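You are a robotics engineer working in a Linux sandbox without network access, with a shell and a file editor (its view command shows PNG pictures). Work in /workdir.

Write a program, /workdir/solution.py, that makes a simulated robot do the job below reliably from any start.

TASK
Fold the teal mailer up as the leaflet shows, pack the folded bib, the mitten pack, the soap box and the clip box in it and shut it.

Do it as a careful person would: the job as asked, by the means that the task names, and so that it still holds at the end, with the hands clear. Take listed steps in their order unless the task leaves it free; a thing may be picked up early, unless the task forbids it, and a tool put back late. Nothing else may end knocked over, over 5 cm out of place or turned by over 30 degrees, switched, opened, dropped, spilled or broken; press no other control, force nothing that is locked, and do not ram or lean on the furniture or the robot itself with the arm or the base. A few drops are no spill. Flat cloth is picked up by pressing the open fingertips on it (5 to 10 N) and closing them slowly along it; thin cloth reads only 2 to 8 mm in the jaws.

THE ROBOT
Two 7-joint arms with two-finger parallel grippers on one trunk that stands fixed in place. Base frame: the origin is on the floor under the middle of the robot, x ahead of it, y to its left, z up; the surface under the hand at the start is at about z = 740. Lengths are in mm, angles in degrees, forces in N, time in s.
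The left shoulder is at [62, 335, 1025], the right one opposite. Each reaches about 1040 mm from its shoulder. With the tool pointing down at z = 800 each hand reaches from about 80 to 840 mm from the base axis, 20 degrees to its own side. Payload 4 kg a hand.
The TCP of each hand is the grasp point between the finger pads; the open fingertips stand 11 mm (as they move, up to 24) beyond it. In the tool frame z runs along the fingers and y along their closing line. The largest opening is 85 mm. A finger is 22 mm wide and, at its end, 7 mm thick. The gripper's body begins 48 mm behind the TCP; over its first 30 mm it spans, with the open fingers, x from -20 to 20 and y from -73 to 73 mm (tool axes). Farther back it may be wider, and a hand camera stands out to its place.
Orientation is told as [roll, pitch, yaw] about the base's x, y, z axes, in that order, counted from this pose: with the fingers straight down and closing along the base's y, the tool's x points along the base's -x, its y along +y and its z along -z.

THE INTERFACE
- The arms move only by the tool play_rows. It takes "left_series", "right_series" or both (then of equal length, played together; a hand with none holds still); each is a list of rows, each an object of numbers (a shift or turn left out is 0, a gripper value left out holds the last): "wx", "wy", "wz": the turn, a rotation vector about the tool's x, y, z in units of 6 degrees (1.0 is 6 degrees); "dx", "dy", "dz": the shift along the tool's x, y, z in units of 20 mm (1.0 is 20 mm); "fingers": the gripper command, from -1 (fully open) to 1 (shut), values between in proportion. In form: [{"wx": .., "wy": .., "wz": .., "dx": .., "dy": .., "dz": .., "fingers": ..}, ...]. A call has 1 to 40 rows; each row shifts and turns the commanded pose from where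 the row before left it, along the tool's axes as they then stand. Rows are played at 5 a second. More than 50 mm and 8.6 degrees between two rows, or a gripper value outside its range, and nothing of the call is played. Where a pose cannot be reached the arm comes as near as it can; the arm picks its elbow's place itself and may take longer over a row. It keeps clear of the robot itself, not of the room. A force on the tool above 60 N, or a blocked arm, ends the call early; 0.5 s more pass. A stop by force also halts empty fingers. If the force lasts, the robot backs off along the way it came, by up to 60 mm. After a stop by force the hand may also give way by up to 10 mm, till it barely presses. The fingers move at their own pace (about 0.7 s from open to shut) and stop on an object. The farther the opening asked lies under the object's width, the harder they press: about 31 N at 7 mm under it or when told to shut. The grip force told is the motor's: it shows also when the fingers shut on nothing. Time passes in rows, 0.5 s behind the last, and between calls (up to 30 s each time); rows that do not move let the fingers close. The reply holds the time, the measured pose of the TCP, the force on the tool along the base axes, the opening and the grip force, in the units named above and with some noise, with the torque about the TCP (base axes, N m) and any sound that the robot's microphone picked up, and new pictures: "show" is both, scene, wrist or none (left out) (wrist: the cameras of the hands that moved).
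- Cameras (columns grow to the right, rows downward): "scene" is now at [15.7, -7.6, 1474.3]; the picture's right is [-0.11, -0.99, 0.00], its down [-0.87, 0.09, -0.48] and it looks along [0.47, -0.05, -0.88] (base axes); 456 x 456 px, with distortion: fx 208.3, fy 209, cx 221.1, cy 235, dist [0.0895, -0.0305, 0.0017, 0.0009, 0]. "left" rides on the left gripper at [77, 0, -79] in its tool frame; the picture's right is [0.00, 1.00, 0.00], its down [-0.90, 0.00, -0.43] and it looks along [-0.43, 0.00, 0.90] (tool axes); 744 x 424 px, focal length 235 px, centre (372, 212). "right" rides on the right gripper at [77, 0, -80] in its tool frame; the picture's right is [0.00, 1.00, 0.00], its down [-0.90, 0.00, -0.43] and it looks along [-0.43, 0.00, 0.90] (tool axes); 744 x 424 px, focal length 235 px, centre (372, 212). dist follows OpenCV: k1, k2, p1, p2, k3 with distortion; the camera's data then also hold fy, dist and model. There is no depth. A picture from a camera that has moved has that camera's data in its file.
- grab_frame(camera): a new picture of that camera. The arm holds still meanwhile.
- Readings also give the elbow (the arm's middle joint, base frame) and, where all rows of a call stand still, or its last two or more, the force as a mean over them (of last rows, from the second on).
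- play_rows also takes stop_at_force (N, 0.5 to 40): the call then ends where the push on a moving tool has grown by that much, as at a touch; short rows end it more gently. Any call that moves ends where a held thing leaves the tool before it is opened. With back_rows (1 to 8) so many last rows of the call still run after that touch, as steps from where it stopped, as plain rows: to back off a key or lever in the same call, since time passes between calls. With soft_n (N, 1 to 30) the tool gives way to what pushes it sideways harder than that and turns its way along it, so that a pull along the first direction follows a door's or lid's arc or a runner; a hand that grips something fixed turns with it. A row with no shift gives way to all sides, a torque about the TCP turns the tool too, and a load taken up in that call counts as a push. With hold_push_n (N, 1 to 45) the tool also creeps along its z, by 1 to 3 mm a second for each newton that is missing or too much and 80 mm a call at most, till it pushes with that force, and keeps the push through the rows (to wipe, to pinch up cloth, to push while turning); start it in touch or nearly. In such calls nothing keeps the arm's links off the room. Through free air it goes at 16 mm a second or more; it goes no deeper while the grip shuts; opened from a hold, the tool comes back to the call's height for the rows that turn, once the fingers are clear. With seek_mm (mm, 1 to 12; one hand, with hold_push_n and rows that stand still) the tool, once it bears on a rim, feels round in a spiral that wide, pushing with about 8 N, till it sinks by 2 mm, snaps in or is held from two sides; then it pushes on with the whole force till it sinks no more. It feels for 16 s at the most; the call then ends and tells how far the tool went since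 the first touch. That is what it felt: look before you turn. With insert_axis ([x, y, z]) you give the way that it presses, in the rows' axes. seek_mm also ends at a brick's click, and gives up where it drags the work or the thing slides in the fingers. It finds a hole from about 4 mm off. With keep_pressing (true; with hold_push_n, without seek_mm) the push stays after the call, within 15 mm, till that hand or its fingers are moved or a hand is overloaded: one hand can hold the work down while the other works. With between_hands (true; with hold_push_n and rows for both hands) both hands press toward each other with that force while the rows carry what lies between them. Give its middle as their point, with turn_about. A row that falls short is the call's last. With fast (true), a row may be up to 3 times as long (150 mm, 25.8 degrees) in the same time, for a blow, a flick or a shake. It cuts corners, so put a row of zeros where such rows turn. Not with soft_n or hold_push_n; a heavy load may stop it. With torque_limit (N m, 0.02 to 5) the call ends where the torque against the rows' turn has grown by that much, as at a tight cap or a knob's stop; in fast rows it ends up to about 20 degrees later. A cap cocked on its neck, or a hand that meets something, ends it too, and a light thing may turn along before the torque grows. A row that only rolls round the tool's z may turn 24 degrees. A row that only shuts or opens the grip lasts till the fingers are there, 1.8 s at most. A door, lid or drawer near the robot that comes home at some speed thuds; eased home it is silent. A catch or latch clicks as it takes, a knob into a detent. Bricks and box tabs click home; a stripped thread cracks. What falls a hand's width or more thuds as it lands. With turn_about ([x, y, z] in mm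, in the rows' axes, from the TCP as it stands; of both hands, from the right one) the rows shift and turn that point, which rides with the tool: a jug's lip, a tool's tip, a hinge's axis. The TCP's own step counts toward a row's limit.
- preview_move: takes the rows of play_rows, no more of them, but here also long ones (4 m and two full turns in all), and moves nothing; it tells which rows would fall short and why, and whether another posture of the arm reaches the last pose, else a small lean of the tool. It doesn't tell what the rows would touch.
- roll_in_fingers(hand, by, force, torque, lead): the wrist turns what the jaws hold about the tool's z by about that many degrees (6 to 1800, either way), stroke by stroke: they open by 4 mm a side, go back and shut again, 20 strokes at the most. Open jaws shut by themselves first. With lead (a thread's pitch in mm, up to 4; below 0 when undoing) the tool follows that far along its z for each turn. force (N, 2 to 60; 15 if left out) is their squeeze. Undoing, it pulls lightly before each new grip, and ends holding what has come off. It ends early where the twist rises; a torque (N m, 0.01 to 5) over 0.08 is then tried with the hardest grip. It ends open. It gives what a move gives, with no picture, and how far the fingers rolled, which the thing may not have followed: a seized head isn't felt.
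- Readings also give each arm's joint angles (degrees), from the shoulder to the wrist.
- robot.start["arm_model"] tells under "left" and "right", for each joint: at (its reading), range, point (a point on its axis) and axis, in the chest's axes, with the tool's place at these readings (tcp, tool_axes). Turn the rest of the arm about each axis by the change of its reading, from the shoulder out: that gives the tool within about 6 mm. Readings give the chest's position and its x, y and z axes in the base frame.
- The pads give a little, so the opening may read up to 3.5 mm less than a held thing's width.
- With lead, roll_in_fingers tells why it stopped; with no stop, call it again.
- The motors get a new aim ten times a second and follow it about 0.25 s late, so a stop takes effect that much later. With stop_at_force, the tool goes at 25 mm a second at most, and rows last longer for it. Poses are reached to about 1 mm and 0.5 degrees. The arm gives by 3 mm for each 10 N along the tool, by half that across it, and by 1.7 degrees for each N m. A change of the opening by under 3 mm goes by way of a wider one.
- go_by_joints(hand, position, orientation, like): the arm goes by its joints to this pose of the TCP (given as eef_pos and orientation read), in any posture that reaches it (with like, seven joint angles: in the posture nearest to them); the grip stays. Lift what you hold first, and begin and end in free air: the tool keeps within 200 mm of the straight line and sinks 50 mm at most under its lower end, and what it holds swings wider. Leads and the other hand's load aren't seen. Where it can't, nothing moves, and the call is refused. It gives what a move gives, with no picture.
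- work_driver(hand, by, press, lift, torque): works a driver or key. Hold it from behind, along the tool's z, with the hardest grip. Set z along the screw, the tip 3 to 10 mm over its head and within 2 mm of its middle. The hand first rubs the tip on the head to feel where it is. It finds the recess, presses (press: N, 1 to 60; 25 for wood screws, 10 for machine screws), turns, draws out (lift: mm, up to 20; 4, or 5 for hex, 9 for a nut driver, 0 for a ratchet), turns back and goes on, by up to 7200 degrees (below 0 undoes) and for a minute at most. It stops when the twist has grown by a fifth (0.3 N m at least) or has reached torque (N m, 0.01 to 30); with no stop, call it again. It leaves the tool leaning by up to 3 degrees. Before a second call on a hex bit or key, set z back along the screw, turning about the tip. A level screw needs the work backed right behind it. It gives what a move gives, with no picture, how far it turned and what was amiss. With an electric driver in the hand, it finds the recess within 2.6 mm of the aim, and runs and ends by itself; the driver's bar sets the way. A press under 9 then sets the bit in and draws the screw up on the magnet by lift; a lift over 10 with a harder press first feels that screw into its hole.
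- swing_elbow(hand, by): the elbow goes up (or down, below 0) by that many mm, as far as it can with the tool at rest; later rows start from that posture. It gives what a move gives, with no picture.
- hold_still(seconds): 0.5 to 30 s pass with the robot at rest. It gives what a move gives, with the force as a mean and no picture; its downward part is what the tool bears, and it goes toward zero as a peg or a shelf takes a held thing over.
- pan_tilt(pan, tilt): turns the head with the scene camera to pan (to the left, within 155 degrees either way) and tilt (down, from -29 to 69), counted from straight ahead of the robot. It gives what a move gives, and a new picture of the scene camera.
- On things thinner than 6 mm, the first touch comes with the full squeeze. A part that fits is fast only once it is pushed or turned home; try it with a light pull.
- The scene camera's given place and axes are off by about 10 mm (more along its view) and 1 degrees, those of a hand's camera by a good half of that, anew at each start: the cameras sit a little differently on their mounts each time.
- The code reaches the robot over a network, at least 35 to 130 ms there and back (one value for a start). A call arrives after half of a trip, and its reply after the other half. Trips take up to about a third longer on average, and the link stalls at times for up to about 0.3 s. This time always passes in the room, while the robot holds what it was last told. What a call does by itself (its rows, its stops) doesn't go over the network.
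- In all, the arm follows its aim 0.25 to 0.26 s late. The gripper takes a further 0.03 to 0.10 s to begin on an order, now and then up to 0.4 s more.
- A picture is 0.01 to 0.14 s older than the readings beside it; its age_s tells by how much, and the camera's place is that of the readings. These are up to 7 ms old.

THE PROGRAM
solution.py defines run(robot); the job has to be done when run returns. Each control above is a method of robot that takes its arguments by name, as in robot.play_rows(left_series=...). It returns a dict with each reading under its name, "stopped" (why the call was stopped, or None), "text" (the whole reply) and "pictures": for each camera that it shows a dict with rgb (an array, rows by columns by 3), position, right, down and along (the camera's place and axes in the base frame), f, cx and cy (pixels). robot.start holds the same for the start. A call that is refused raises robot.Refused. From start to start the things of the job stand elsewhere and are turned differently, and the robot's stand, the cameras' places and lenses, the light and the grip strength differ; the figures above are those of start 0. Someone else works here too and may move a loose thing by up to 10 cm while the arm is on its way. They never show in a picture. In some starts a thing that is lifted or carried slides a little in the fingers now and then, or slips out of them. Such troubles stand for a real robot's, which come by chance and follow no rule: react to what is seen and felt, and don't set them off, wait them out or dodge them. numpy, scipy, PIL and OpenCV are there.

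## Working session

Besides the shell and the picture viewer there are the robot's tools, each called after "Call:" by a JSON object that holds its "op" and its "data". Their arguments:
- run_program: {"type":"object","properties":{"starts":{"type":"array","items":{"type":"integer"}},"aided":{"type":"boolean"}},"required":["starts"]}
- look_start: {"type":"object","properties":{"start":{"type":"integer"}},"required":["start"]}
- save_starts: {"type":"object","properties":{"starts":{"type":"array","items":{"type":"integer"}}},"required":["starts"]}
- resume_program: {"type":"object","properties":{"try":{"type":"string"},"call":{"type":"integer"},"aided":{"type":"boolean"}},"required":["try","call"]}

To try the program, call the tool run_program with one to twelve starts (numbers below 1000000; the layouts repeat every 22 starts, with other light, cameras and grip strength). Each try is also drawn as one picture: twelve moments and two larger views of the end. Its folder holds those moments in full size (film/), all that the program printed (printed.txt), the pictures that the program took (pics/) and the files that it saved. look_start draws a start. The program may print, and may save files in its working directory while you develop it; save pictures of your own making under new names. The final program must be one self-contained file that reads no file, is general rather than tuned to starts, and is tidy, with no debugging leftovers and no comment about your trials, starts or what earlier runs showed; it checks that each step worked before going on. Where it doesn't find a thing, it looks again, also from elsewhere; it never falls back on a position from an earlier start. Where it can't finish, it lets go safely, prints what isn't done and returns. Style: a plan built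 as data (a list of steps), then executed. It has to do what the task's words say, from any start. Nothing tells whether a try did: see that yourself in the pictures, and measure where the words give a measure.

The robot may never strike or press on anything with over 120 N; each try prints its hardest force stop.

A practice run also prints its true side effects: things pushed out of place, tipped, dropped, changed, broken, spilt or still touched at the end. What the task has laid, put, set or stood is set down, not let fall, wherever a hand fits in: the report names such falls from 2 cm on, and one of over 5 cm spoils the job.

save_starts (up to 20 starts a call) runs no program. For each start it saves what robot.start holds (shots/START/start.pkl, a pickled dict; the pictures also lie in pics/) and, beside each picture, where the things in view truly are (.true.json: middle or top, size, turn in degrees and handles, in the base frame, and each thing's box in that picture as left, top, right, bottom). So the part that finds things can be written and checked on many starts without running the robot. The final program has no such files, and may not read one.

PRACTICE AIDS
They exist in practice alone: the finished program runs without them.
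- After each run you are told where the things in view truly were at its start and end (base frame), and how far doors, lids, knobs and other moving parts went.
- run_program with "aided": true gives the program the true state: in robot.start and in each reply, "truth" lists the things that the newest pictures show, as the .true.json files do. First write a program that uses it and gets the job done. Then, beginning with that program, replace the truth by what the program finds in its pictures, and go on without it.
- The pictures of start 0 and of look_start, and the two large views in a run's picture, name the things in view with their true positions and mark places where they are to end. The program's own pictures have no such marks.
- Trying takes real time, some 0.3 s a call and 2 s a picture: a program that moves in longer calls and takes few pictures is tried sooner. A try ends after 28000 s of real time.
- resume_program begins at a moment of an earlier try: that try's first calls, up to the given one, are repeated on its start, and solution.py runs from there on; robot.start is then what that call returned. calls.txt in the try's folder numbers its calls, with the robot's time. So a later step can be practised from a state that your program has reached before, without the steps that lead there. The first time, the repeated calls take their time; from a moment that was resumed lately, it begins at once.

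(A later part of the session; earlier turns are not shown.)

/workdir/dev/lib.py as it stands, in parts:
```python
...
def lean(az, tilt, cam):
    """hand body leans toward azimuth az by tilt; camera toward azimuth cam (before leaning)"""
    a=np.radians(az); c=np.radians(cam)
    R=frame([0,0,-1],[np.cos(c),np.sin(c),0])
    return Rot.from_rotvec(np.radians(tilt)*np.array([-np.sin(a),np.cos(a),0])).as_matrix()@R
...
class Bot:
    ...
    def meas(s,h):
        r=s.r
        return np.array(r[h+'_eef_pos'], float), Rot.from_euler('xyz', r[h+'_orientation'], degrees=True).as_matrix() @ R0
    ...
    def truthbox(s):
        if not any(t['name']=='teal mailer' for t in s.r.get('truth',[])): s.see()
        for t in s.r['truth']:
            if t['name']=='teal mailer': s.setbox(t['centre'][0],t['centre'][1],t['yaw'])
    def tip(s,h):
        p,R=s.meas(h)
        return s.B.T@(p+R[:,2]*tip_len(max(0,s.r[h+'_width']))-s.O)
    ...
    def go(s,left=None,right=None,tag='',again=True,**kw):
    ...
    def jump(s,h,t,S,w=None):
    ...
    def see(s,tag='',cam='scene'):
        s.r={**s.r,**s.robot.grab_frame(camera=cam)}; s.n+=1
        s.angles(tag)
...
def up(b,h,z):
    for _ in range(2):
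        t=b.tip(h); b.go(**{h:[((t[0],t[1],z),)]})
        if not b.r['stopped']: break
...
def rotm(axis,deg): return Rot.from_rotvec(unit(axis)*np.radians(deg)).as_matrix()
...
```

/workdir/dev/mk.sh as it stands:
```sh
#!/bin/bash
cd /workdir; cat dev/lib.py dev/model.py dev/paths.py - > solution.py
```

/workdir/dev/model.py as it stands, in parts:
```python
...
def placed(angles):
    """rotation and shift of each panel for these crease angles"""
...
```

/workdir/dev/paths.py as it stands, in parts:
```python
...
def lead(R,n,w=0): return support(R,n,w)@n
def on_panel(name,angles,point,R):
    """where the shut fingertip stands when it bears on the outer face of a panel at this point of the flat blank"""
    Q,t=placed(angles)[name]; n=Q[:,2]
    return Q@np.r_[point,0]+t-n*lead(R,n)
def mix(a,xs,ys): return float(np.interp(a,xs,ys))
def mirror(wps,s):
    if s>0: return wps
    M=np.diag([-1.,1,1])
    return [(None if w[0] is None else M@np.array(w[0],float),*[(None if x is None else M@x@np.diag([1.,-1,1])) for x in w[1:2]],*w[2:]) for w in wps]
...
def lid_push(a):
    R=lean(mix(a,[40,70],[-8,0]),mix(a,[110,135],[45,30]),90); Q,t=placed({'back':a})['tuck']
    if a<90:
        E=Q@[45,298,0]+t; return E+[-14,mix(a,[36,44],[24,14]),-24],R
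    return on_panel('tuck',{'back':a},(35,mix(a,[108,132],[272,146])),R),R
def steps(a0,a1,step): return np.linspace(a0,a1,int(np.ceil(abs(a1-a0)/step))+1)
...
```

```bash
cd /workdir && ls runs/029_start20 runs/029_start20/film runs/029_start20/pics pics; tail -15 runs/029_start20/calls.txt; cat runs/029_start20/printed.txt | tail -60
```

```text
pics:
a.png
b.png
scenes.png

runs/029_start20:
calls.txt
film
film.png
pics
printed.txt
solution.py

runs/029_start20/film:
00_22s.png
01_51s.png
02_65s.png
03_92s.png
04_99s.png
05_113s.png
06_119s.png
07_132s.png
08_149s.png
09_155s.png
10_162s.png
11_188s.png

runs/029_start20/pics:
061_scene.json
061_scene.png
063_scene.json
063_scene.png
065_scene.json
065_scene.png
067_scene.json
067_scene.png
070_scene.json
070_scene.png
076_scene.json
076_scene.png
079_scene.json
079_scene.png
081_scene.json
081_scene.png
085_left.json
085_left.png
086_scene.json
086_scene.png
088_scene.json
088_scene.png
090_scene.json
090_scene.png
092_scene.json
092_scene.png
094_left.json
094_left.png
095_scene.json
095_scene.png
099_scene.json
099_scene.png
102_left.json
102_left.png
69 152.8 s play_rows
70 152.9 s grab_frame
71 155.0 s play_rows
72 155.1 s grab_frame
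73 157.7 s play_rows
74 157.8 s grab_frame
75 160.1 s play_rows
76 161.7 s play_rows
77 161.8 s grab_frame
78 176.9 s go_by_joints
79 182.9 s play_rows
80 183.0 s grab_frame
81 186.0 s play_rows
82 187.4 s play_rows
83 187.5 s grab_frame
1  r tip[ 30.5 276.7 115.1] e[-0.5 -0.6 -0.8] 0.2 F[-0.4 -0.2 -0.8] w0.1 oF[-0.9 -2.4 12.1]  
    2 behind 509,-5,742 y-89 t0 FW=57
3  r tip[ 35.1  72.5 213.2] e[ 0.1 -0.4  0.3] 0.2 F[-0.6  0.9 -0.3] w0.1 oF[-0.8 -2.1 12. ]  
    4 lid 90 507,-5,742 y-90 t0 BW=85 L=6 TF=2
5  r tip[34.3  8.7 71.6] e[-0.6 -0.8  0.5] 0.3 F[-0.5  1.2  0.9] w0.1 oF[-1.6 -2.5 12.1]  
    6 lid 134 507,-5,742 y-90 t0 BW=131 FW=57 L=4
7  r tip[ 33.7 -12.5  48.9] e[-1.   1.3  4.4] 0.7 F[-1.4  3.4  5.8] w0.1 oF[-1.1 -1.5 10.2]  
    8 lid 156 504,-5,741 y-90 t0 BW=142 FW=57 LBE=-9 L=27 RBE=-9
    10 free 504,-5,742 y-90 t0 BW=77 LBE=-1 L=10 TF=1
    14  505,-5,742 y-90 t0 FW=57 LBE=-1 L=10
15  r tip[ 55.3 -61.   42.5] e[ 0.3 -0.5  0.3] 0.1 F[-0.2  0.   0.1] w85.4 oF[-0.1 -1.6 11.5]  
16  r tip[ 55.  -59.2  42.6] e[0.  1.2 0.7] 0.5 F[-1.   2.   0.3] w3.0 oF[-0.  -1.3 11.9]  
    17 gripped 507,-5,742 y-90 t0 BW=77 FW=89 LBE=-1
18  l tip[-206.6    1.    74.3] e[-0.1 -0.4 -5.6] 0.1 F[-0.5 -1.   0.9] w85.1 oF[-0.3  0.8  0.9]  
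    19  505,-4,742 y-89 t0 BW=75 FW=89 LBE=-1
21 jump left [-223.5   99.2   94.6] [-33.  69. -37.  68. -20.  73. 124.] 0.0 [-34.  69. -39.  68. -19.  72. 123.] 
22  l tip[-133.7   98.6   25.1] e[ 0.1 -0.5  0.1] 0.5 F[-0.8 -0.7  0. ] w0.0 oF[-1.   0.3  1.2] j[-26  75 -38  71 -20  60 125] 
    23 at ear 505,-4,742 y-89 t0 BW=73 FW=89 LBE=-1 RBE=-1
24  l tip[-138.6   42.9   30.2] e[-0.8  0.   1.2] 0.2 F[-0.6  0.2  0.4] w0.0 oF[-0.3 -2.7  1.1] j[-33  68 -44  93 -18  41 138] 
    25 ear 45 504,-4,742 y-88 t0 BW=88 FW=90 LBE=39
26  l tip[-115.8   24.    31.8] e[-4.4  1.3  0.8] 0.9 F[-6.1  1.6 -0.4] w0.0 oF[ 5.9 -0.8  0.3] j[-33  61 -49 112 -13  12 147] 
    27 ear 90 506,-9,745 y-91 t2 FW=92 LBE=74 LLW=4 LOW=-1 L=9
28  l tip[-69.7  32.6  31.4] e[-0.1 -1.5  1.7] 0.3 F[-0.5 -0.5  0.6] w0.0 oF[0. 0. 3.] j[ 22  39  -6 111  -9   9 143] 
    29 ear 155 505,-3,745 y-89 t2 BW=72 FW=90 LBE=141 LLW=7 LOW=-1 L=8 ROW=2
30  l tip[-105.1   20.4   32.1] e[-0.9 -0.7  1.2] 0.5 F[-0.2 -0.5  0.2] w0.0 oF[-0.5 -0.8  2.8] j[-27  57 -47 115  -8   5 143] 
31  l tip[-155.3  -19.5  122.1] e[-1.  -0.8  1.2] 0.2 F[ 0.4 -0.  -0.5] w0.0 oF[ 0.6 -0.   2.3] j[-41  42 -54 121 -16  17 148] 
    32 free 505,-3,744 y-89 t2 FW=90 LBE=73 LLW=7 LOW=-1 ROW=2
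33 jump left [-136.   -81.4  119.9] [   8.   29.  -29.  106.   18.   50. -137.] 0.0 [  10.   28.  -25.  106.   15.   49. -134.] 
34  l tip[-70.6 -32.1  29.4] e[-0.2  0.6  0. ] 0.5 F[-0.4  1.1 -0.5] w0.0 oF[ 0.8 -0.5  2.6]  
    35 ear 505,-4,744 y-89 t1 BW=71 FW=89 LBE=73 LFE=157 LOW=-1 ROW=2
36  l tip[-127.6  -27.9   28.9] e[-0.1  0.5 -0.5] 0.4 F[ 0.1 -0.   0.2] w0.0 oF[0.6 0.4 3.1]  
37  l tip[-127.5  -27.1  130.2] e[0.2 0.7 0.2] 0.4 F[-0.2  0.9  0.4] w0.0 oF[ 0.2 -0.3  2.3]  
    38 free 505,-3,744 y-89 t1 BW=71 FW=90 LBE=73 LFE=81 LLW=7 LOW=-1 RBE=-1 ROW=2
```

View /workdir/runs/029_start20/film.png

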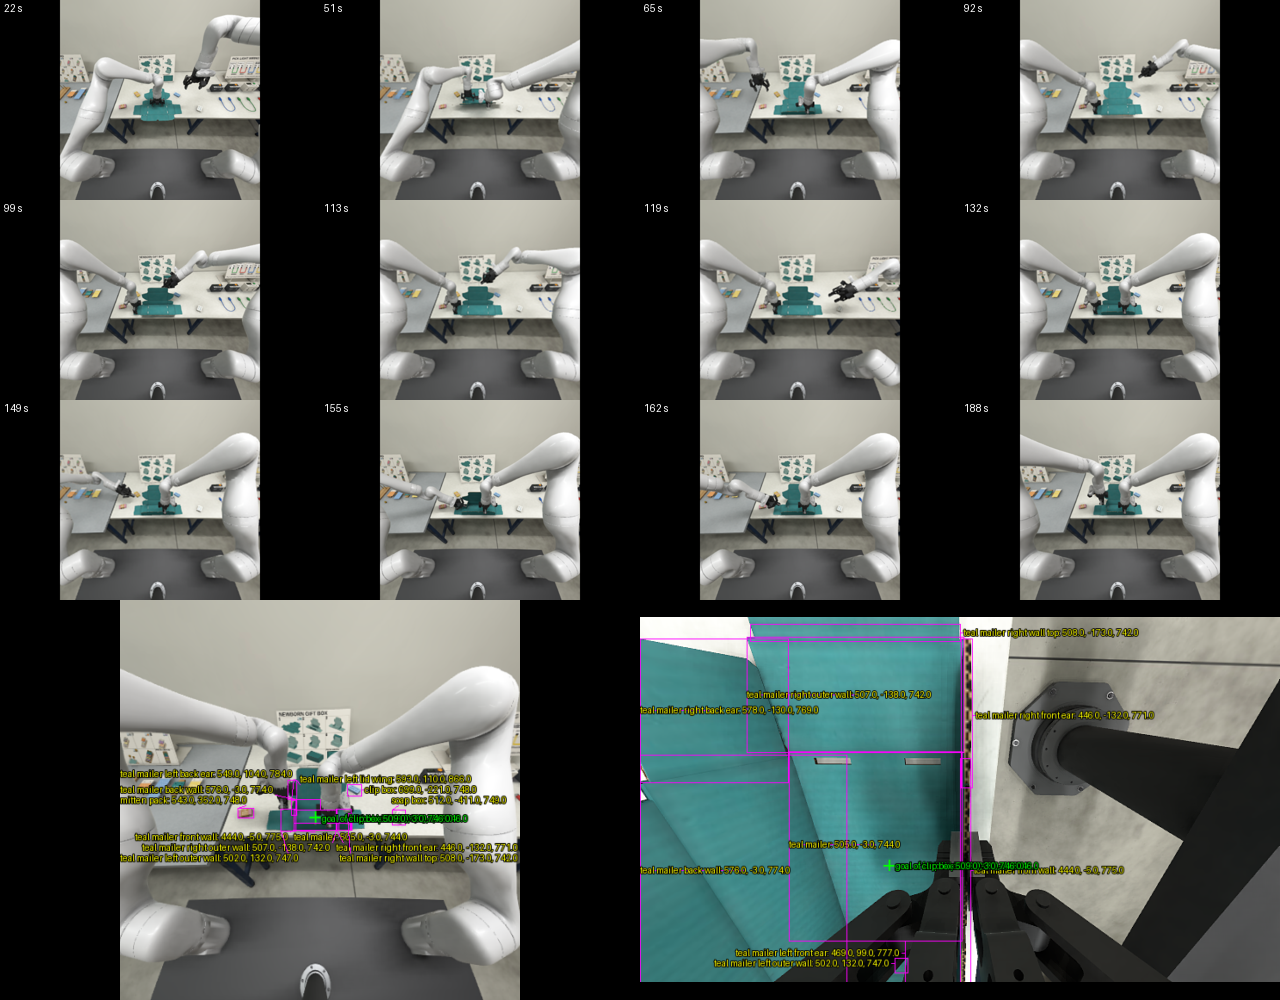

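View /workdir/runs/029_start20/pics/102_left.png

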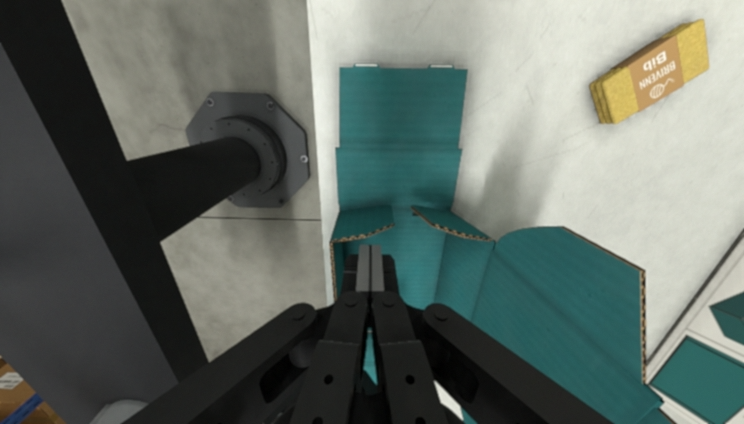

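```bash
cd /workdir && cat >> dev/paths.py <<'EOF'
def flap_push(a,r=112,v=-25):
    """shut finger under the side flap, a degrees round the side crease"""
    R=lean(0,mix(a,[20,80],[45,25]),-90); A=np.radians(a); n=np.array([-np.sin(A),0,np.cos(A)])
    return np.array([103.5,v,1.35])+r*np.array([np.cos(A),0,np.sin(A)])-n*lead(R,n),R
def straddle(inner,outer,z,v=0):
    """open jaws across the side wall; the faces of the pads stand at these u"""
    return np.array([(inner+outer)/2,v,z]),lean(0,0,-90),outer-inner,6
EOF
dev/mk.sh <<'EOF'
def run(robot):
    b=Bot(robot); b.truthbox(); b.w['right']=0; b.w['left']=0
    M=lambda w:mirror(w,-1)
    g=b.tip('right'); Rg=b.B.T@b.meas('right')[1]; H=np.array([0,-60.5,1.35])
    def wall(a,lift=0):
        Q=rotm((-1,0,0),a-90); return H+Q@(g-H)+[0,0,lift],Q@Rg,None,10
    b.go(right=[wall(90,32)]); b.see('lifted')
    t,R=flap_push(7)
    b.joints=True
    b.jump('left',*M([(t+[50,0,90],R)])[0],0)
    b.go(left=M([(t+[45,0,0],R),(t,R,None,10)]),show='wrist'); b.see('under')
    b.joints=False
    b.go(left=M([flap_push(a) for a in steps(7,40,5)])); b.see('40')
    b.go(right=[wall(80)]); b.see('lowered')
    b.go(left=M([flap_push(a) for a in steps(40,75,5)])); b.see('75')
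    b.go(left=M([flap_push(a) for a in steps(75,105,5)]),show='wrist'); b.see('105')
    b.go(left=M([flap_push(a) for a in steps(105,50,5)]+[(flap_push(50)[0]+[60,0,20],)])); b.see('free')
    b.go(right=[wall(88)]); b.see('wall')
    b.joints=True
    b.go(left=M([straddle(230,280,75)[:3],straddle(170,220,75)[:3],straddle(130,180,100)[:3]])); b.see('push')
    b.joints=False
    for p in ((90,140,105),(65,115,90),(58,108,70),(58,108,50),(56,106,32),(75,106,30),(88,106,28),(95,105.5,28)):
        b.go(left=M([straddle(*p),(None,),(None,)]),show='wrist' if p[2] in (70,32) else 'none'); b.see(str(p))
    b.go(left=M([(None,None,0),(None,),(None,),(None,)]),show='wrist'); b.see('shut')
EOF
```

```text
(no output)
```

Call:
{"op": "resume_program", "data": {"try": "029_start20", "call": 82, "aided": true}}

```text
start 20: the program ran to its end; ended at 230 s after 37 calls; force stops 0; side effects: gift mailer front is still touched; gift mailer left side is still touched; gift mailer left inner is still touched; picture: runs/030_start20/film.png
truly, at the start (base frame, mm): teal mailer middle [562.0, -1.0, 741.0], turned -89.0 degrees; folded bib middle [711.0, 230.0, 748.0], turned -142.0 degrees; teal mailer inside top [566.0, -1.0, 743.0], turned -89.0 degrees; mitten pack middle [543.0, 352.0, 748.0], turned -77.0 degrees; soap box middle [512.0, -411.0, 749.0], turned 149.0 degrees; clip box middle [699.0, -221.0, 748.0], turned 49.0 degrees; teal mailer right inner wall middle [567.0, -205.0, 741.0], turned to 0.0 degrees (shut 90.0, open 0.0); teal mailer right wall top middle [566.0, -171.0, 741.0], turned to 0.0 degrees (shut 90.0, open 0.0); teal mailer right front ear middle [474.0, -130.0, 741.0], turned to -0.0 degrees (shut 90.0, open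 0.0); teal mailer right outer wall middle [565.0, -136.0, 741.0], turned to -0.0 degrees (shut 90.0, open 0.0); teal mailer left front ear middle [468.0, 124.0, 741.0], turned to -0.0 degrees (shut 90.0, open 0.0); teal mailer left wall top middle [557.0, 169.0, 741.0], turned to 0.0 degrees (shut 90.0, open 0.0); teal mailer left outer wall middle [558.0, 134.0, 741.0], turned to -0.0 degrees (shut 90.0, open 0.0); teal mailer left inner wall middle [556.0, 203.0, 741.0], turned to 0.0 degrees (shut 90.0, open 0.0); teal mailer right back ear middle [656.0, -125.0, 741.0], turned to 0.0 degrees (shut 90.0, open 0.0); teal mailer front wall middle [470.0, -3.0, 741.0], turned to 0.0 degrees (shut 90.0, open 0.0)
truly, at the end (base frame, mm): teal mailer middle [506.0, 0.0, 741.0], turned -89.0 degrees; folded bib middle [711.0, 230.0, 748.0], turned -142.0 degrees; teal mailer inside top [510.0, 0.0, 743.0], turned -89.0 degrees; mitten pack middle [543.0, 352.0, 748.0], turned -77.0 degrees; soap box middle [512.0, -411.0, 749.0], turned 149.0 degrees; clip box middle [699.0, -221.0, 748.0], turned 49.0 degrees; teal mailer left inner wall middle [505.0, 75.0, 796.0], turned to 105.5 degrees (shut 90.0, open 0.0); teal mailer left wall top middle [505.0, 103.0, 808.0], turned to 14.3 degrees (shut 90.0, open 0.0); teal mailer left outer wall middle [505.0, 103.0, 773.0], turned to 89.6 degrees (shut 90.0, open 0.0); teal mailer left front ear middle [469.0, 99.0, 773.0], turned to 89.5 degrees (shut 90.0, open 0.0); teal mailer front wall middle [444.0, -1.0, 773.0], turned to 86.8 degrees (shut 90.0, open 0.0); teal mailer right front ear middle [445.0, -128.0, 772.0], turned to 0.1 degrees (shut 90.0, open 0.0); teal mailer left lid wing middle [601.0, 116.0, 858.0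], turned to 8.3 degrees (shut 90.0, open 0.0); teal mailer back wall middle [579.0, 1.0, 771.0], turned to 67.4 degrees (shut 90.0, open 0.0); teal mailer right outer wall middle [507.0, -135.0, 742.0], turned to 0.5 degrees (shut 90.0, open 0.0); teal mailer lid middle [605.0, 1.0, 857.0], turned to 8.2 degrees (shut 90.0, open 0.0)
truly, parts that move: teal mailer right inner wall turns from 90 (shut) to 0 (open) degrees: 0 at the start, 0 to 0 on the way, -0 at the end; teal mailer right wall top turns from 90 (shut) to 0 (open) degrees: 0 at the start, 0 to 0.2 on the way, 0.2 at the end; teal mailer right front ear turns from 90 (shut) to 0 (open) degrees: -0 at the start, -0 to 0.1 on the way, 0.1 at the end; teal mailer right outer wall turns from 90 (shut) to 0 (open) degrees: -0 at the start, -0 to 1.9 on the way, 0.5 at the end; teal mailer left front ear turns from 90 (shut) to 0 (open) degrees: -0 at the start, -0 to 157.8 on the way, 89.5 at the end; teal mailer left wall top turns from 90 (shut) to 0 (open) degrees: 0 at the start, -0.3 to 47 on the way, 14.3 at the end; teal mailer left outer wall turns from 90 (shut) to 0 (open) degrees: -0 at the start, -1.3 to 93.2 on the way, 89.6 at the end; teal mailer left inner wall turns from 90 (shut) to 0 (open) degrees: 0 at the start, 0 to 105.5 on the way, 105.5 at the end
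0.5  0.5] w0.0 oF[ 0.7 -0.4  3.3]  
    11 75 504,-3,743 y-89 t1 FW=79 LBE=80 LFE=84 LIW=5 LLW=8 LOW=70 LT=6 ROW=1
12  l tip[-79.6 -25.8 111.3] e[-0.  -0.8  0.3] 0.3 F[-2.4  0.3  0. ] w0.0 oF[ 1.5 -1.1  2.5]  
    13 105 505,-3,744 y-89 t1 BW=67 FW=79 LFE=107 LIW=12 LLW=8 LOW=93 LT=14 L=8 ROW=1
14  l tip[-239.5  -24.9  102.3] e[ 1.4  0.1 -0.3] 0.3 F[ 0.4 -0.2  0. ] w0.0 oF[0.6 0.8 2.7]  
    15 free 504,-3,743 y-89 t1 BW=67 FW=79 LFE=82 LIW=1 LOW=45 LT=1 RBE=-1 ROW=1
16  r tip[ 56.4 -63.6  43.2] e[ 0.  -0.8 -0.4] 0.3 F[ 0.9 -0.3  2.5] w2.7 oF[-0.6 -0.2  0. ]  
    17 wall 505,-3,742 y-89 t1 BW=67 FW=88 LFE=84 LIW=1 LOW=43 LT=1 RBE=-1 ROW=1
18  l tip[-154.9    0.2  100.9] e[0.1 0.2 0.9] 0.1 F[-1.5  0.4 -0.2] w50.0 oF[ 0.5 -0.5  3.4] j[  48   39   43   97  -31   56 -176] 
    19 push 505,-4,742 y-89 t0 BW=66 FW=87 LBE=85 LFE=88 LIW=4 LLW=8 LOW=80 LT=5
20  l tip[-115.2   -0.5  104.8] e[-0.2 -0.5 -0.2] 0.1 F[-1.7 -0.2 -0.6] w50.0 oF[ 2.3 -0.1  3.5]  
    21 (90, 140, 105) 505,-5,742 y-89 t0 BW=66 FW=87 LFE=90 LIW=13 LLW=8 LOW=90 LT=15 L=8
22  l tip[-89.9  -0.2  90.6] e[-0.  -0.2  0.4] 0.2 F[-2.   1.1  0.9] w50.8 oF[1.1 0.1 3.9]  
    23 (65, 115, 90) 505,-5,742 y-89 t0 BW=66 FW=87 LFE=90 LIW=13 LLW=8 LOW=90 LT=42 L=8
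24  l tip[-81.9  -0.2  72.1] e[ 1.  -0.3  1.9] 0.4 F[-1.4  0.   2.8] w50.8 oF[1.2 0.3 2.9]  
    25 (58, 108, 70) 505,-5,741 y-89 t0 BW=66 FW=87 LBE=98 LFE=90 LIW=36 LLW=8 LOW=90 LT=47
26  l tip[-80.5  -0.4  54.1] e[ 2.3 -0.5  3.9] 0.6 F[0.  0.6 5.1] w50.9 oF[ 1.  -0.9  3.1]  
    27 (58, 108, 50) 505,-5,741 y-89 t0 BW=66 FW=87 LBE=90 LFE=89 LIW=82 LLW=8 LOW=89 LT=29
28  l tip[-78.7  -0.1  45.4] e[ 2.2 -0.1 12.3] 0.5 F[-2.  -5.2 21.5] w55.7 oF[ 1.8 -0.   1.8]  
    29 (56, 106, 32) 505,-5,741 y-89 t0 BW=66 FW=87 LFE=90 LIW=100 LOW=90 LT=17 L=8
30  l tip[-80.3   0.3  45.3] e[ 9.7  0.2 12.1] 1.6 F[ 7.7 -3.1 20.6] w53.7 oF[-1.7  1.1  1.4]  
    31 (75, 106, 30) 506,-4,741 y-89 t0 BW=67 FW=87 LFE=90 LIW=104 LOW=90 LT=15 L=8
32  l tip[-82.9   0.6  45.8] e[13.3  0.5 14.2] 2.4 F[12.9 -1.8 21.8] w51.7 oF[-5.4  0.6  0.9]  
    33 (88, 106, 28) 506,-2,741 y-89 t0 BW=67 FW=87 LFE=90 LIW=105 LOW=90 LT=14 L=8
34  l tip[-84.7   0.5  46.2] e[14.6  0.4 14.6] 2.5 F[13.8 -1.7 24. ] w51.6 oF[-7.6  1.7  0.8]  
    35 (95, 105.5, 28) 506,0,741 y-89 t0 BW=67 FW=87 LFE=90 LIW=105 LOW=90 LT=14 L=8
36  l tip[-85.    0.5  46.3] e[14.2  0.4 15.2] 2.7 F[12.6 -1.7 24.3] w50.4 oF[-7.5  2.6 -0.3]  
    37 shut 506,0,741 y-89 t0 BW=67 FW=87 LFE=90 LIW=106 LLW=8 LOW=90 LT=14 L=8
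```

```bash
cd /workdir && head -16 runs/030_start20/printed.txt; ls runs/030_start20/pics | grep left.png; python3 -c "
from PIL import Image; import glob
f=sorted(glob.glob('runs/030_start20/pics/*left.png'))
ims=[Image.open(x) for x in f][-4:]
W=Image.new('RGB',(1488,848))
for i,m in enumerate(ims): W.paste(m,((i%2)*744,(i//2)*424))
W.save('pics/a.png')"
```

```text
1  r tip[ 56.5 -62.3  73.9] e[ 0.2 -0.9 -1.8] 0.3 F[-0.1  0.  -0.5] w2.9 oF[0.1 0.2 0. ]  
    2 lifted 503,-2,760 y-89 t14 FW=75 LBE=75 LFE=82 LLW=8 LOW=-1 ROW=2
3 jump left [-265.5  -24.9   99.7] [ -41.   45.  -28.  106.  -30.   51. -140.] 0.0 [ -42.   46.  -30.  106.  -29.   51. -142.] 
4  l tip[-216.7  -24.8    9.5] e[-1.4  0.2 -0. ] 0.2 F[-3.7 -0.1  0.1] w0.0 oF[ 3.4 -0.9  0.4] j[ -37   58  -31  109  -31   35 -136] 
    5 under 502,-5,759 y-89 t14 BW=68 FW=76 LBE=75 LFE=82 LIW=3 LOW=4 LT=4 RBE=-1 ROW=2
6  l tip[-194.1  -25.2   69. ] e[-0.5 -0.3  0.8] 0.5 F[-2.3 -0.1  0.5] w0.0 oF[ 2.7 -1.   1. ]  
    7 40 503,-4,759 y-89 t14 BW=67 FW=76 LBE=75 LFE=82 LIW=12 LOW=25 LT=12 ROW=1
8  r tip[ 56.4 -69.3  42.8] e[ 0.2 -0.7 -0. ] 0.6 F[0.6 0.2 2.9] w3.2 oF[-0.2  0.3 -0.9]  
    9 lowered 505,-3,744 y-89 t1 FW=79 LBE=75 LFE=82 LIW=7 LLW=8 LOW=35 LT=8 ROW=1
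10  l tip[-139.4  -25.7  107.4] e[-0.5 -0.8 -0.4] 0.5 F[-0.9  0.5  0.5] w0.0 oF[ 0.7 -0.4  3.3]  
    11 75 504,-3,743 y-89 t1 FW=79 LBE=80 LFE=84 LIW=5 LLW=8 LOW=70 LT=6 ROW=1
12  l tip[-79.6 -25.8 111.3] e[-0.  -0.8  0.3] 0.3 F[-2.4  0.3  0. ] w0.0 oF[ 1.5 -1.1  2.5]  
    13 105 505,-3,744 y-89 t1 BW=67 FW=79 LFE=107 LIW=12 LLW=8 LOW=93 LT=14 L=8 ROW=1
14  l tip[-239.5  -24.9  102.3] e[ 1.4  0.1 -0.3] 0.3 F[ 0.4 -0.2  0. ] w0.0 oF[0.6 0.8 2.7]  
    15 free 504,-3,743 y-89 t1 BW=67 FW=79 LFE=82 LIW=1 LOW=45 LT=1 RBE=-1 ROW=1
16  r tip[ 56.4 -63.6  43.2] e[ 0.  -0.8 -0.4] 0.3 F[ 0.9 -0.3  2.5] w2.7 oF[-0.6 -0.2  0. ]  
111_left.png
119_left.png
131_left.png
135_left.png
143_left.png
```

View /workdir/pics/a.png

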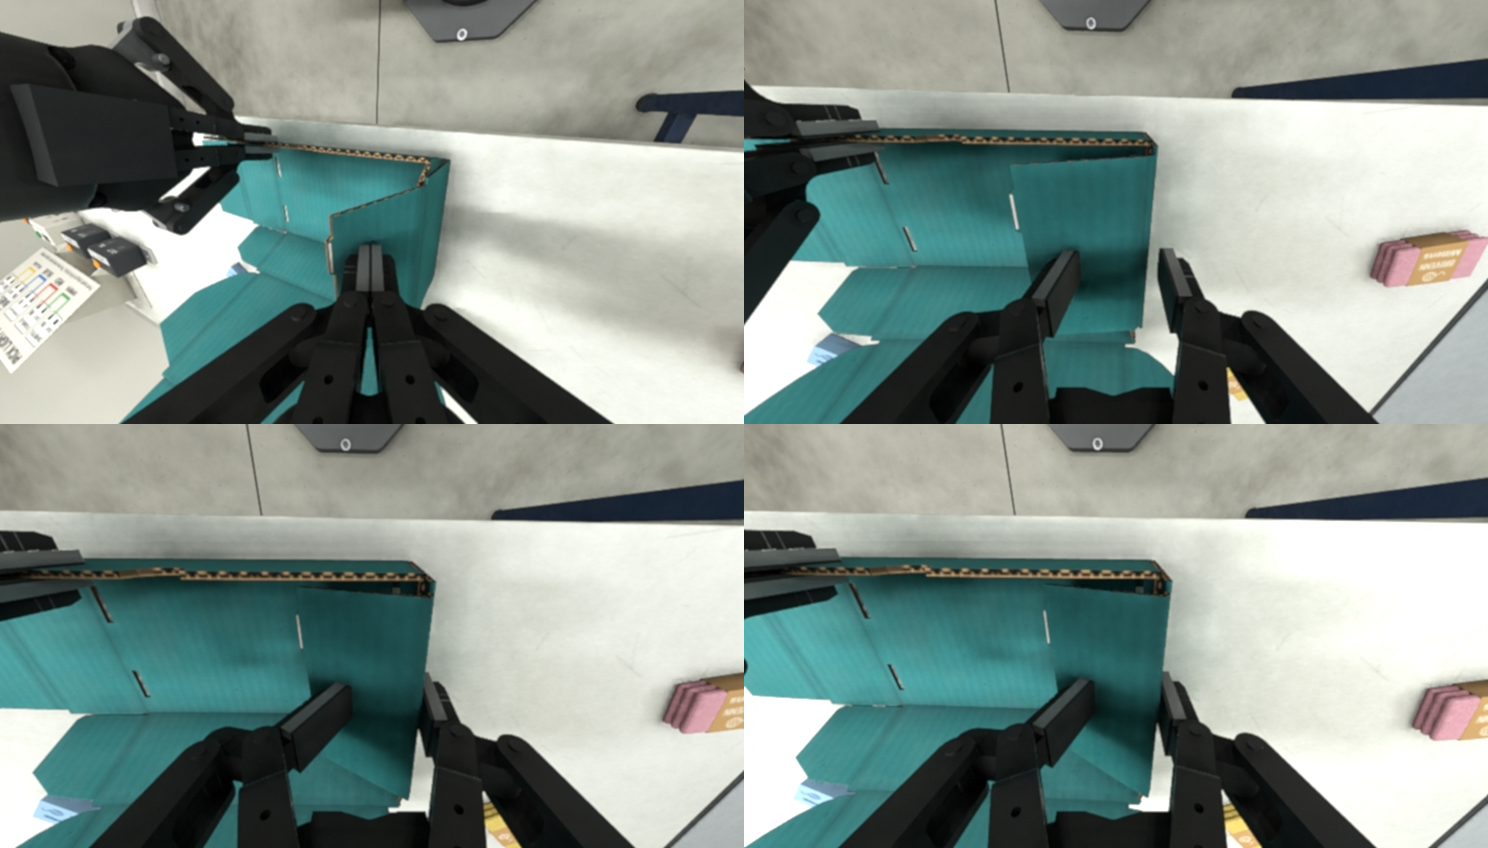

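```bash
cd /workdir
python3 - <<'EOF'
import re
s=open('/workdir/dev/paths.py').read()
s=s.replace("mix(a,[108,132],[272,146])","mix(a,[105,135],[272,110])")
s+='''def front_push(a,u=-20):
    R=lean(0,20,90); Q,t=placed({'front':a})['front']
    if a<90:
        E=Q@[u,-123,0]+t; return np.array([u,E[1]-11,mix(a,[50,90],[30,48])]),R
    return on_panel('front',{'front':a},(u,-60.5-48),R),R
'''
open('/workdir/dev/paths.py','w').write(s)
EOF
dev/mk.sh <<'EOF'
def run(robot):
    b=Bot(robot); b.truthbox(); b.w['right']=0
    b.go(left=[(None,)]*6,hold_push_n=28,keep_pressing=True)
    b.go(right=[(lid_push(36)[0]+[120,0,20],),lid_push(36)])
    a0=36
    for a in (135,150,160,170):
        b.log=True
        b.go(right=[lid_push(x) for x in steps(a0,a,3)]); b.see(f'lid {a}'); a0=a
        if a>=160:
            b.log=False; b.go(right=[lid_push(x) for x in steps(a0,70,3)]); b.see('free'); a0=70
    b.go(right=[(lid_push(70)[0]+[200,0,30],),((250,-160,230),),((-20,-130,120),front_push(50)[1]),front_push(50)]); b.see()
    a0=50
    for a in (130,150,160,170):
        b.log=True
        b.go(right=[front_push(x) for x in steps(a0,a,5)]); b.see(f'front {a}'); a0=a
        if a>=150:
            b.log=False; b.go(right=[front_push(x) for x in steps(a0,65,5)]); b.see('free'); a0=65
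    up(b,'right',150)
    for i in range(4):
        for k in range(2): robot.hold_still(seconds=30)
        b.see('wait')
EOF
```

```text
(no output)
```

Call:
{"op": "resume_program", "data": {"try": "028_start20", "call": 45, "aided": true}}

```text
start 20: the program ran to its end; ended at 415 s after 43 calls; force stops 0; side effects: gift mailer left inner is still touched; picture: runs/031_start20/film.png
truly, at the start (base frame, mm): teal mailer middle [562.0, -1.0, 741.0], turned -89.0 degrees; folded bib middle [711.0, 230.0, 748.0], turned -142.0 degrees; teal mailer inside top [566.0, -1.0, 743.0], turned -89.0 degrees; mitten pack middle [543.0, 352.0, 748.0], turned -77.0 degrees; soap box middle [512.0, -411.0, 749.0], turned 149.0 degrees; clip box middle [699.0, -221.0, 748.0], turned 49.0 degrees; teal mailer right inner wall middle [567.0, -205.0, 741.0], turned to 0.0 degrees (shut 90.0, open 0.0); teal mailer right wall top middle [566.0, -171.0, 741.0], turned to 0.0 degrees (shut 90.0, open 0.0); teal mailer right front ear middle [474.0, -130.0, 741.0], turned to -0.0 degrees (shut 90.0, open 0.0); teal mailer right outer wall middle [565.0, -136.0, 741.0], turned to -0.0 degrees (shut 90.0, open 0.0); teal mailer left front ear middle [468.0, 124.0, 741.0], turned to -0.0 degrees (shut 90.0, open 0.0); teal mailer left wall top middle [557.0, 169.0, 741.0], turned to 0.0 degrees (shut 90.0, open 0.0); teal mailer left outer wall middle [558.0, 134.0, 741.0], turned to -0.0 degrees (shut 90.0, open 0.0); teal mailer left inner wall middle [556.0, 203.0, 741.0], turned to 0.0 degrees (shut 90.0, open 0.0); teal mailer right back ear middle [656.0, -125.0, 741.0], turned to 0.0 degrees (shut 90.0, open 0.0); teal mailer front wall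 middle [470.0, -3.0, 741.0], turned to 0.0 degrees (shut 90.0, open 0.0)
truly, at the end (base frame, mm): teal mailer middle [523.0, -4.0, 742.0], turned -87.0 degrees; folded bib middle [711.0, 230.0, 748.0], turned -142.0 degrees; teal mailer inside top [527.0, -4.0, 743.0], turned -87.0 degrees; mitten pack middle [543.0, 352.0, 748.0], turned -77.0 degrees; soap box middle [512.0, -411.0, 749.0], turned 149.0 degrees; clip box middle [699.0, -221.0, 748.0], turned 49.0 degrees; teal mailer left inner wall middle [511.0, 200.0, 741.0], turned to 0.6 degrees (shut 90.0, open 0.0); teal mailer left wall top middle [513.0, 166.0, 741.0], turned to -0.5 degrees (shut 90.0, open 0.0); teal mailer left outer wall middle [515.0, 131.0, 741.0], turned to -0.0 degrees (shut 90.0, open 0.0); teal mailer left front ear middle [449.0, 118.0, 771.0], turned to -5.8 degrees (shut 90.0, open 0.0); teal mailer left back ear middle [586.0, 126.0, 771.0], turned to -10.8 degrees (shut 90.0, open 0.0); teal mailer front wall middle [459.0, -8.0, 772.0], turned to 82.4 degrees (shut 90.0, open 0.0); teal mailer left lid wing middle [594.0, 116.0, 863.0], turned to 0.1 degrees (shut 90.0, open 0.0); teal mailer lid middle [600.0, 1.0, 862.0], turned to 0.7 degrees (shut 90.0, open 0.0); teal mailer right front ear middle [464.0, -135.0, 771.0], turned to -5.8 degrees (shut 90.0, open 0.0); teal mailer tuck flap middle [611.0, 1.0, 948.0], turned to 0.9 degrees (shut 90.0, open 0.0)
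truly, parts that move: teal mailer right inner wall turns from 90 (shut) to 0 (open) degrees: 0 at the start, 0 to 0 on the way, 0 at the end; teal mailer right wall top turns from 90 (shut) to 0 (open) degrees: 0 at the start, 0 to 0 on the way, 0 at the end; teal mailer right front ear turns from 90 (shut) to 0 (open) degrees: -0 at the start, -13.1 to -0 on the way, -5.8 at the end; teal mailer right outer wall turns from 90 (shut) to 0 (open) degrees: -0 at the start, -0 to 0.1 on the way, 0.1 at the end; teal mailer left front ear turns from 90 (shut) to 0 (open) degrees: -0 at the start, -13.1 to -0 on the way, -5.8 at the end; teal mailer left wall top turns from 90 (shut) to 0 (open) degrees: 0 at the start, -0.7 to 0 on the way, -0.5 at the end; teal mailer left outer wall turns from 90 (shut) to 0 (open) degrees: -0 at the start, -0.2 to -0 on the way, -0 at the end; teal mailer left inner wall turns from 90 (shut) to 0 (open) degrees: 0 at the start, 0 to 0.7 on the way, 0.6 at the end
1  l tip[-206.6    0.5    2.2] e[ 0.   0.1 -0.3] 0.1 F[-2.7 -6.5 27. ] w85.5 oF[-0.2 -0.2 -0.7]  
2  r tip[ 30.  276.4 115.7] e[-0.9 -1.  -0.3] 0.3 F[ 0.2 -0.5  0.7] w0.1 oF[-2.3 -6.3 26.7]  
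3  r tip[35.9 33.3 45.2] e[ 1.1 -0.3  0.6] 0.5 F[0.8 0.6 1.8] w0.1 oF[-2.3 -5.2 25.7]  
    4 lid 135 508,-5,742 y-90 t0 BW=132 L=2
5  r tip[36.3 27.5 40.1] e[1.5 4.7 5.4] 0.8 F[0.4 6.4 7.5] w0.1 oF[-1.5 -5.  27.6]  
    6 lid 150 508,-5,741 y-90 t0 BW=139 LBE=-5 L=2 RBE=-5
7  r tip[36.1 24.2 36.2] e[1.3 7.  9.9] 1.0 F[ 1.5  7.1 14.8] w0.1 oF[-1.9 -5.2 28.2]  
    8 lid 160 508,-5,741 y-90 t0 BW=144 LBE=-15 L=2 RBE=-15
    10 free 507,-5,742 y-90 t0 BW=79 LBE=-6 LIW=1 L=1 TF=1
11  r tip[35.1 22.  33.8] e[ 0.4  8.7 17.1] 1.3 F[ 2.   6.6 24.4] w0.1 oF[-1.5 -4.6 27.2]  
    12 lid 170 507,-5,741 y-90 t0 BW=147 LBE=-22 LIW=1 L=1 RBE=-22
    14 free 507,-5,742 y-90 t0 BW=84 LBE=-11 LIW=1 LT=-1 L=1 TF=1
    16  507,-5,742 y-90 t0 BW=84 FW=57 LBE=-11 LIW=1 LT=-1
17  r tip[-20.3 -40.7  47.5] e[-0.3 -2.3  2.1] 0.4 F[ 0.2 -3.8  1.2] w0.1 oF[-1.9 -3.5 28. ]  
    18 front 130 513,-5,742 y-89 t0 BW=84 FW=123 LBE=-11 L=1
19  r tip[-21.  -26.2  38.1] e[-0.9 -2.7  5. ] 0.4 F[ 1.  -6.8  6.7] w0.1 oF[-0.4 -1.9 26. ]  
    20 front 150 515,-5,741 y-88 t0 BW=84 FW=139 LBE=-11 LFE=-4 L=1 RFE=-4
    22 free 515,-5,742 y-88 t0 BW=84 FW=73 LBE=-11 LFE=-1 L=1 RFE=-1
23  r tip[-21.5 -22.5  34.8] e[-1.4 -4.5 10.1] 0.4 F[  3.4 -10.5  15.7] w0.1 oF[-0.6 -2.8 28. ]  
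    24 front 160 518,-4,741 y-87 t0 BW=83 FW=142 LBE=-11 LFE=-8 L=1 RFE=-8
    26 free 518,-4,742 y-87 t0 BW=83 FW=79 LBE=-11 LFE=-1 L=1 RFE=-1
27  r tip[-22.  -16.   32.1] e[-1.8 -2.  16.8] 0.9 F[  4.7 -10.2  27.8] w0.1 oF[-1.7 -2.  27.7]  
    28 front 170 524,-4,741 y-86 t0 BW=82 FW=145 LBE=-11 LFE=-13 L=1 RFE=-13
    30 free 524,-4,742 y-86 t0 BW=82 FW=83 LBE=-11 LFE=-6 RFE=-6
    32 wait 524,-4,742 y-86 t0 FW=82 LBE=-11 LFE=-6 L=1 RFE=-6 TF=1
    33 wait 523,-4,742 y-86 t0 FW=82 LBE=-11 LFE=-6 L=1 RFE=-6 TF=1
    34 wait 523,-4,742 y-87 t0 FW=82 LBE=-11 LFE=-6 L=1 RFE=-6 TF=1
    35 wait 523,-4,742 y-87 t0 FW=82 LBE=-11 LFE=-6 L=1 RFE=-6 TF=1
```

```bash
cd /workdir
dev/mk.sh <<'EOF'
def run(robot):
    b=Bot(robot); b.truthbox(); b.w['right']=0
    b.go(left=[(None,)]*6,hold_push_n=22,keep_pressing=True)
    b.go(right=[(lid_push(36)[0]+[120,0,20],),lid_push(36)])
    b.go(right=[lid_push(x) for x in steps(36,143,3)]); b.see('143')
    t=lid_push(143)[0]
    b.go(right=[(t+[0,0,-11],None,None,3)]); b.see('pressed')
    robot.hold_still(seconds=30); b.go(right=[(None,)]); b.see('30 s')
    b.log=False; b.go(right=[lid_push(x) for x in steps(143,75,3)]); b.see('free')
    b.go(right=[(lid_push(75)[0]+[200,0,30],),((250,-160,230),),((-40,-130,120),front_push(50)[1]),front_push(50,-40)]); b.see()
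    b.log=True
    b.go(right=[front_push(x,-40) for x in steps(50,143,5)]); b.see('143')
    t=front_push(143,-40)[0]
    b.go(right=[(t+[0,0,-11],None,None,3)]); b.see('pressed')
    robot.hold_still(seconds=30); b.go(right=[(None,)]); b.see('30 s')
    b.log=False; b.go(right=[front_push(x,-40) for x in steps(143,75,5)]); b.see('free')
    up(b,'right',150)
    robot.hold_still(seconds=30); b.see('wait')
EOF
```

```text
(no output)
```

Call:
{"op": "resume_program", "data": {"try": "028_start20", "call": 45, "aided": true}}

```text
start 20: the program ran to its end; ended at 224 s after 25 calls; force stops 0; side effects: gift mailer left inner is still touched; picture: runs/032_start20/film.png
truly, at the start (base frame, mm): teal mailer middle [562.0, -1.0, 741.0], turned -89.0 degrees; folded bib middle [711.0, 230.0, 748.0], turned -142.0 degrees; teal mailer inside top [566.0, -1.0, 743.0], turned -89.0 degrees; mitten pack middle [543.0, 352.0, 748.0], turned -77.0 degrees; soap box middle [512.0, -411.0, 749.0], turned 149.0 degrees; clip box middle [699.0, -221.0, 748.0], turned 49.0 degrees; teal mailer right inner wall middle [567.0, -205.0, 741.0], turned to 0.0 degrees (shut 90.0, open 0.0); teal mailer right wall top middle [566.0, -171.0, 741.0], turned to 0.0 degrees (shut 90.0, open 0.0); teal mailer right front ear middle [474.0, -130.0, 741.0], turned to -0.0 degrees (shut 90.0, open 0.0); teal mailer right outer wall middle [565.0, -136.0, 741.0], turned to -0.0 degrees (shut 90.0, open 0.0); teal mailer left front ear middle [468.0, 124.0, 741.0], turned to -0.0 degrees (shut 90.0, open 0.0); teal mailer left wall top middle [557.0, 169.0, 741.0], turned to 0.0 degrees (shut 90.0, open 0.0); teal mailer left outer wall middle [558.0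, 134.0, 741.0], turned to -0.0 degrees (shut 90.0, open 0.0); teal mailer left inner wall middle [556.0, 203.0, 741.0], turned to 0.0 degrees (shut 90.0, open 0.0); teal mailer right back ear middle [656.0, -125.0, 741.0], turned to 0.0 degrees (shut 90.0, open 0.0); teal mailer front wall middle [470.0, -3.0, 741.0], turned to 0.0 degrees (shut 90.0, open 0.0)
truly, at the end (base frame, mm): teal mailer middle [512.0, -5.0, 742.0], turned -89.0 degrees; folded bib middle [711.0, 230.0, 748.0], turned -142.0 degrees; teal mailer inside top [516.0, -5.0, 743.0], turned -89.0 degrees; mitten pack middle [543.0, 352.0, 748.0], turned -77.0 degrees; soap box middle [512.0, -411.0, 749.0], turned 149.0 degrees; clip box middle [699.0, -221.0, 748.0], turned 49.0 degrees; teal mailer left inner wall middle [508.0, 199.0, 741.0], turned to 0.5 degrees (shut 90.0, open 0.0); teal mailer left wall top middle [509.0, 165.0, 741.0], turned to -0.4 degrees (shut 90.0, open 0.0); teal mailer left outer wall middle [509.0, 130.0, 742.0], turned to -0.0 degrees (shut 90.0, open 0.0); teal mailer left front ear middle [446.0, 121.0, 772.0], turned to -1.1 degrees (shut 90.0, open 0.0); teal mailer left back ear middle [576.0, 123.0, 771.0], turned to -5.8 degrees (shut 90.0, open 0.0); teal mailer front wall middle [449.0, -6.0, 773.0], turned to 85.1 degrees (shut 90.0, open 0.0); teal mailer left lid wing middle [582.0, 112.0, 864.0], turned to 0.2 degrees (shut 90.0, open 0.0); teal mailer lid middle [584.0, -3.0, 863.0], turned to 0.9 degrees (shut 90.0, open 0.0); teal mailer tuck flap middle [591.0, -3.0, 949.0], turned to 1.2 degrees (shut 90.0, open 0.0); teal mailer back wall middle [576.0, -3.0, 773.0], turned to 84.1 degrees (shut 90.0, open 0.0)
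truly, parts that move: teal mailer right inner wall turns from 90 (shut) to 0 (open) degrees: 0 at the start, 0 to 0 on the way, 0 at the end; teal mailer right wall top turns from 90 (shut) to 0 (open) degrees: 0 at the start, 0 to 0 on the way, 0 at the end; teal mailer right front ear turns from 90 (shut) to 0 (open) degrees: -0 at the start, -13.3 to -0 on the way, -1.1 at the end; teal mailer right outer wall turns from 90 (shut) to 0 (open) degrees: -0 at the start, -0 to -0 on the way, 0 at the end; teal mailer left front ear turns from 90 (shut) to 0 (open) degrees: -0 at the start, -13.3 to -0 on the way, -1.1 at the end; teal mailer left wall top turns from 90 (shut) to 0 (open) degrees: 0 at the start, -0.5 to 0 on the way, -0.4 at the end; teal mailer left outer wall turns from 90 (shut) to 0 (open) degrees: -0 at the start, -0.2 to -0 on the way, -0 at the end; teal mailer left inner wall turns from 90 (shut) to 0 (open) degrees: 0 at the start, 0 to 0.5 on the way, 0.5 at the end
1  l tip[-206.6    0.4    2.3] e[ 0.   0.  -0.2] 0.1 F[-2.3 -5.4 22.5] w85.5 oF[-0.2 -0.2 -0.7]  
2  r tip[ 29.7 277.1 115.7] e[-1.3 -0.3 -0.3] 0.3 F[ 0.1 -0.5  0.7] w0.1 oF[-1.9 -5.4 22.5]  
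3  r tip[35.  29.5 42.7] e[0.2 1.9 2.9] 0.6 F[-0.1  2.5  3.4] w0.1 oF[-1.8 -3.9 21.9]  
    4 143 507,-5,741 y-90 t0 BW=136 LBE=-1 L=2 RBE=-1
5  r tip[34.9 30.7 36.3] e[0.1 3.1 7.4] 0.8 F[ 0.9  2.1 10.7] w0.1 oF[-1.7 -2.9 20.3]  
    6 pressed 507,-5,741 y-90 t0 BW=140 LBE=-7 L=2 RBE=-7
7  r tip[34.9 29.2 33.3] e[0.1 1.6 4.5] 0.6 F[0.1 2.5 7.8] w0.1 oF[-1.4 -2.9 20.5]  
    8 30 s 507,-5,741 y-90 t0 BW=144 LBE=-17 L=2 RBE=-17
    10 free 507,-5,742 y-90 t0 BW=84 LBE=-6 L=1 TF=1
    12  507,-5,742 y-90 t0 BW=84 FW=57 LBE=-6 L=1
13  r tip[-40.7 -31.3  40.4] e[-0.5 -3.   2.2] 0.6 F[ 0.8 -4.9  2.6] w0.1 oF[-0.4 -3.6 19.9]  
    14 143 513,-5,741 y-89 t0 BW=84 FW=135 LBE=-6 L=1 RFE=-1
15  r tip[-41.1 -27.8  36.5] e[-0.9  0.2  9.3] 0.7 F[ 2.1 -3.5 12. ] w0.1 oF[-1.2 -2.9 20.7]  
    16 pressed 513,-5,741 y-89 t0 BW=84 FW=140 LBE=-6 LFE=-6 L=1 RFE=-6
17  r tip[-41.2 -27.2  34.3] e[-1.   0.8  7.1] 0.7 F[ 1.7 -2.   8.3] w0.1 oF[-0.8 -2.1 21. ]  
    18 30 s 513,-5,741 y-89 t0 BW=84 FW=143 LBE=-6 LFE=-13 L=1 RFE=-13
    20 free 513,-5,742 y-89 t0 BW=84 FW=85 LBE=-6 LFE=-1 L=1 RFE=-1
    22 wait 512,-5,742 y-89 t0 BW=84 FW=85 LBE=-6 LFE=-1 L=1 TF=1
```

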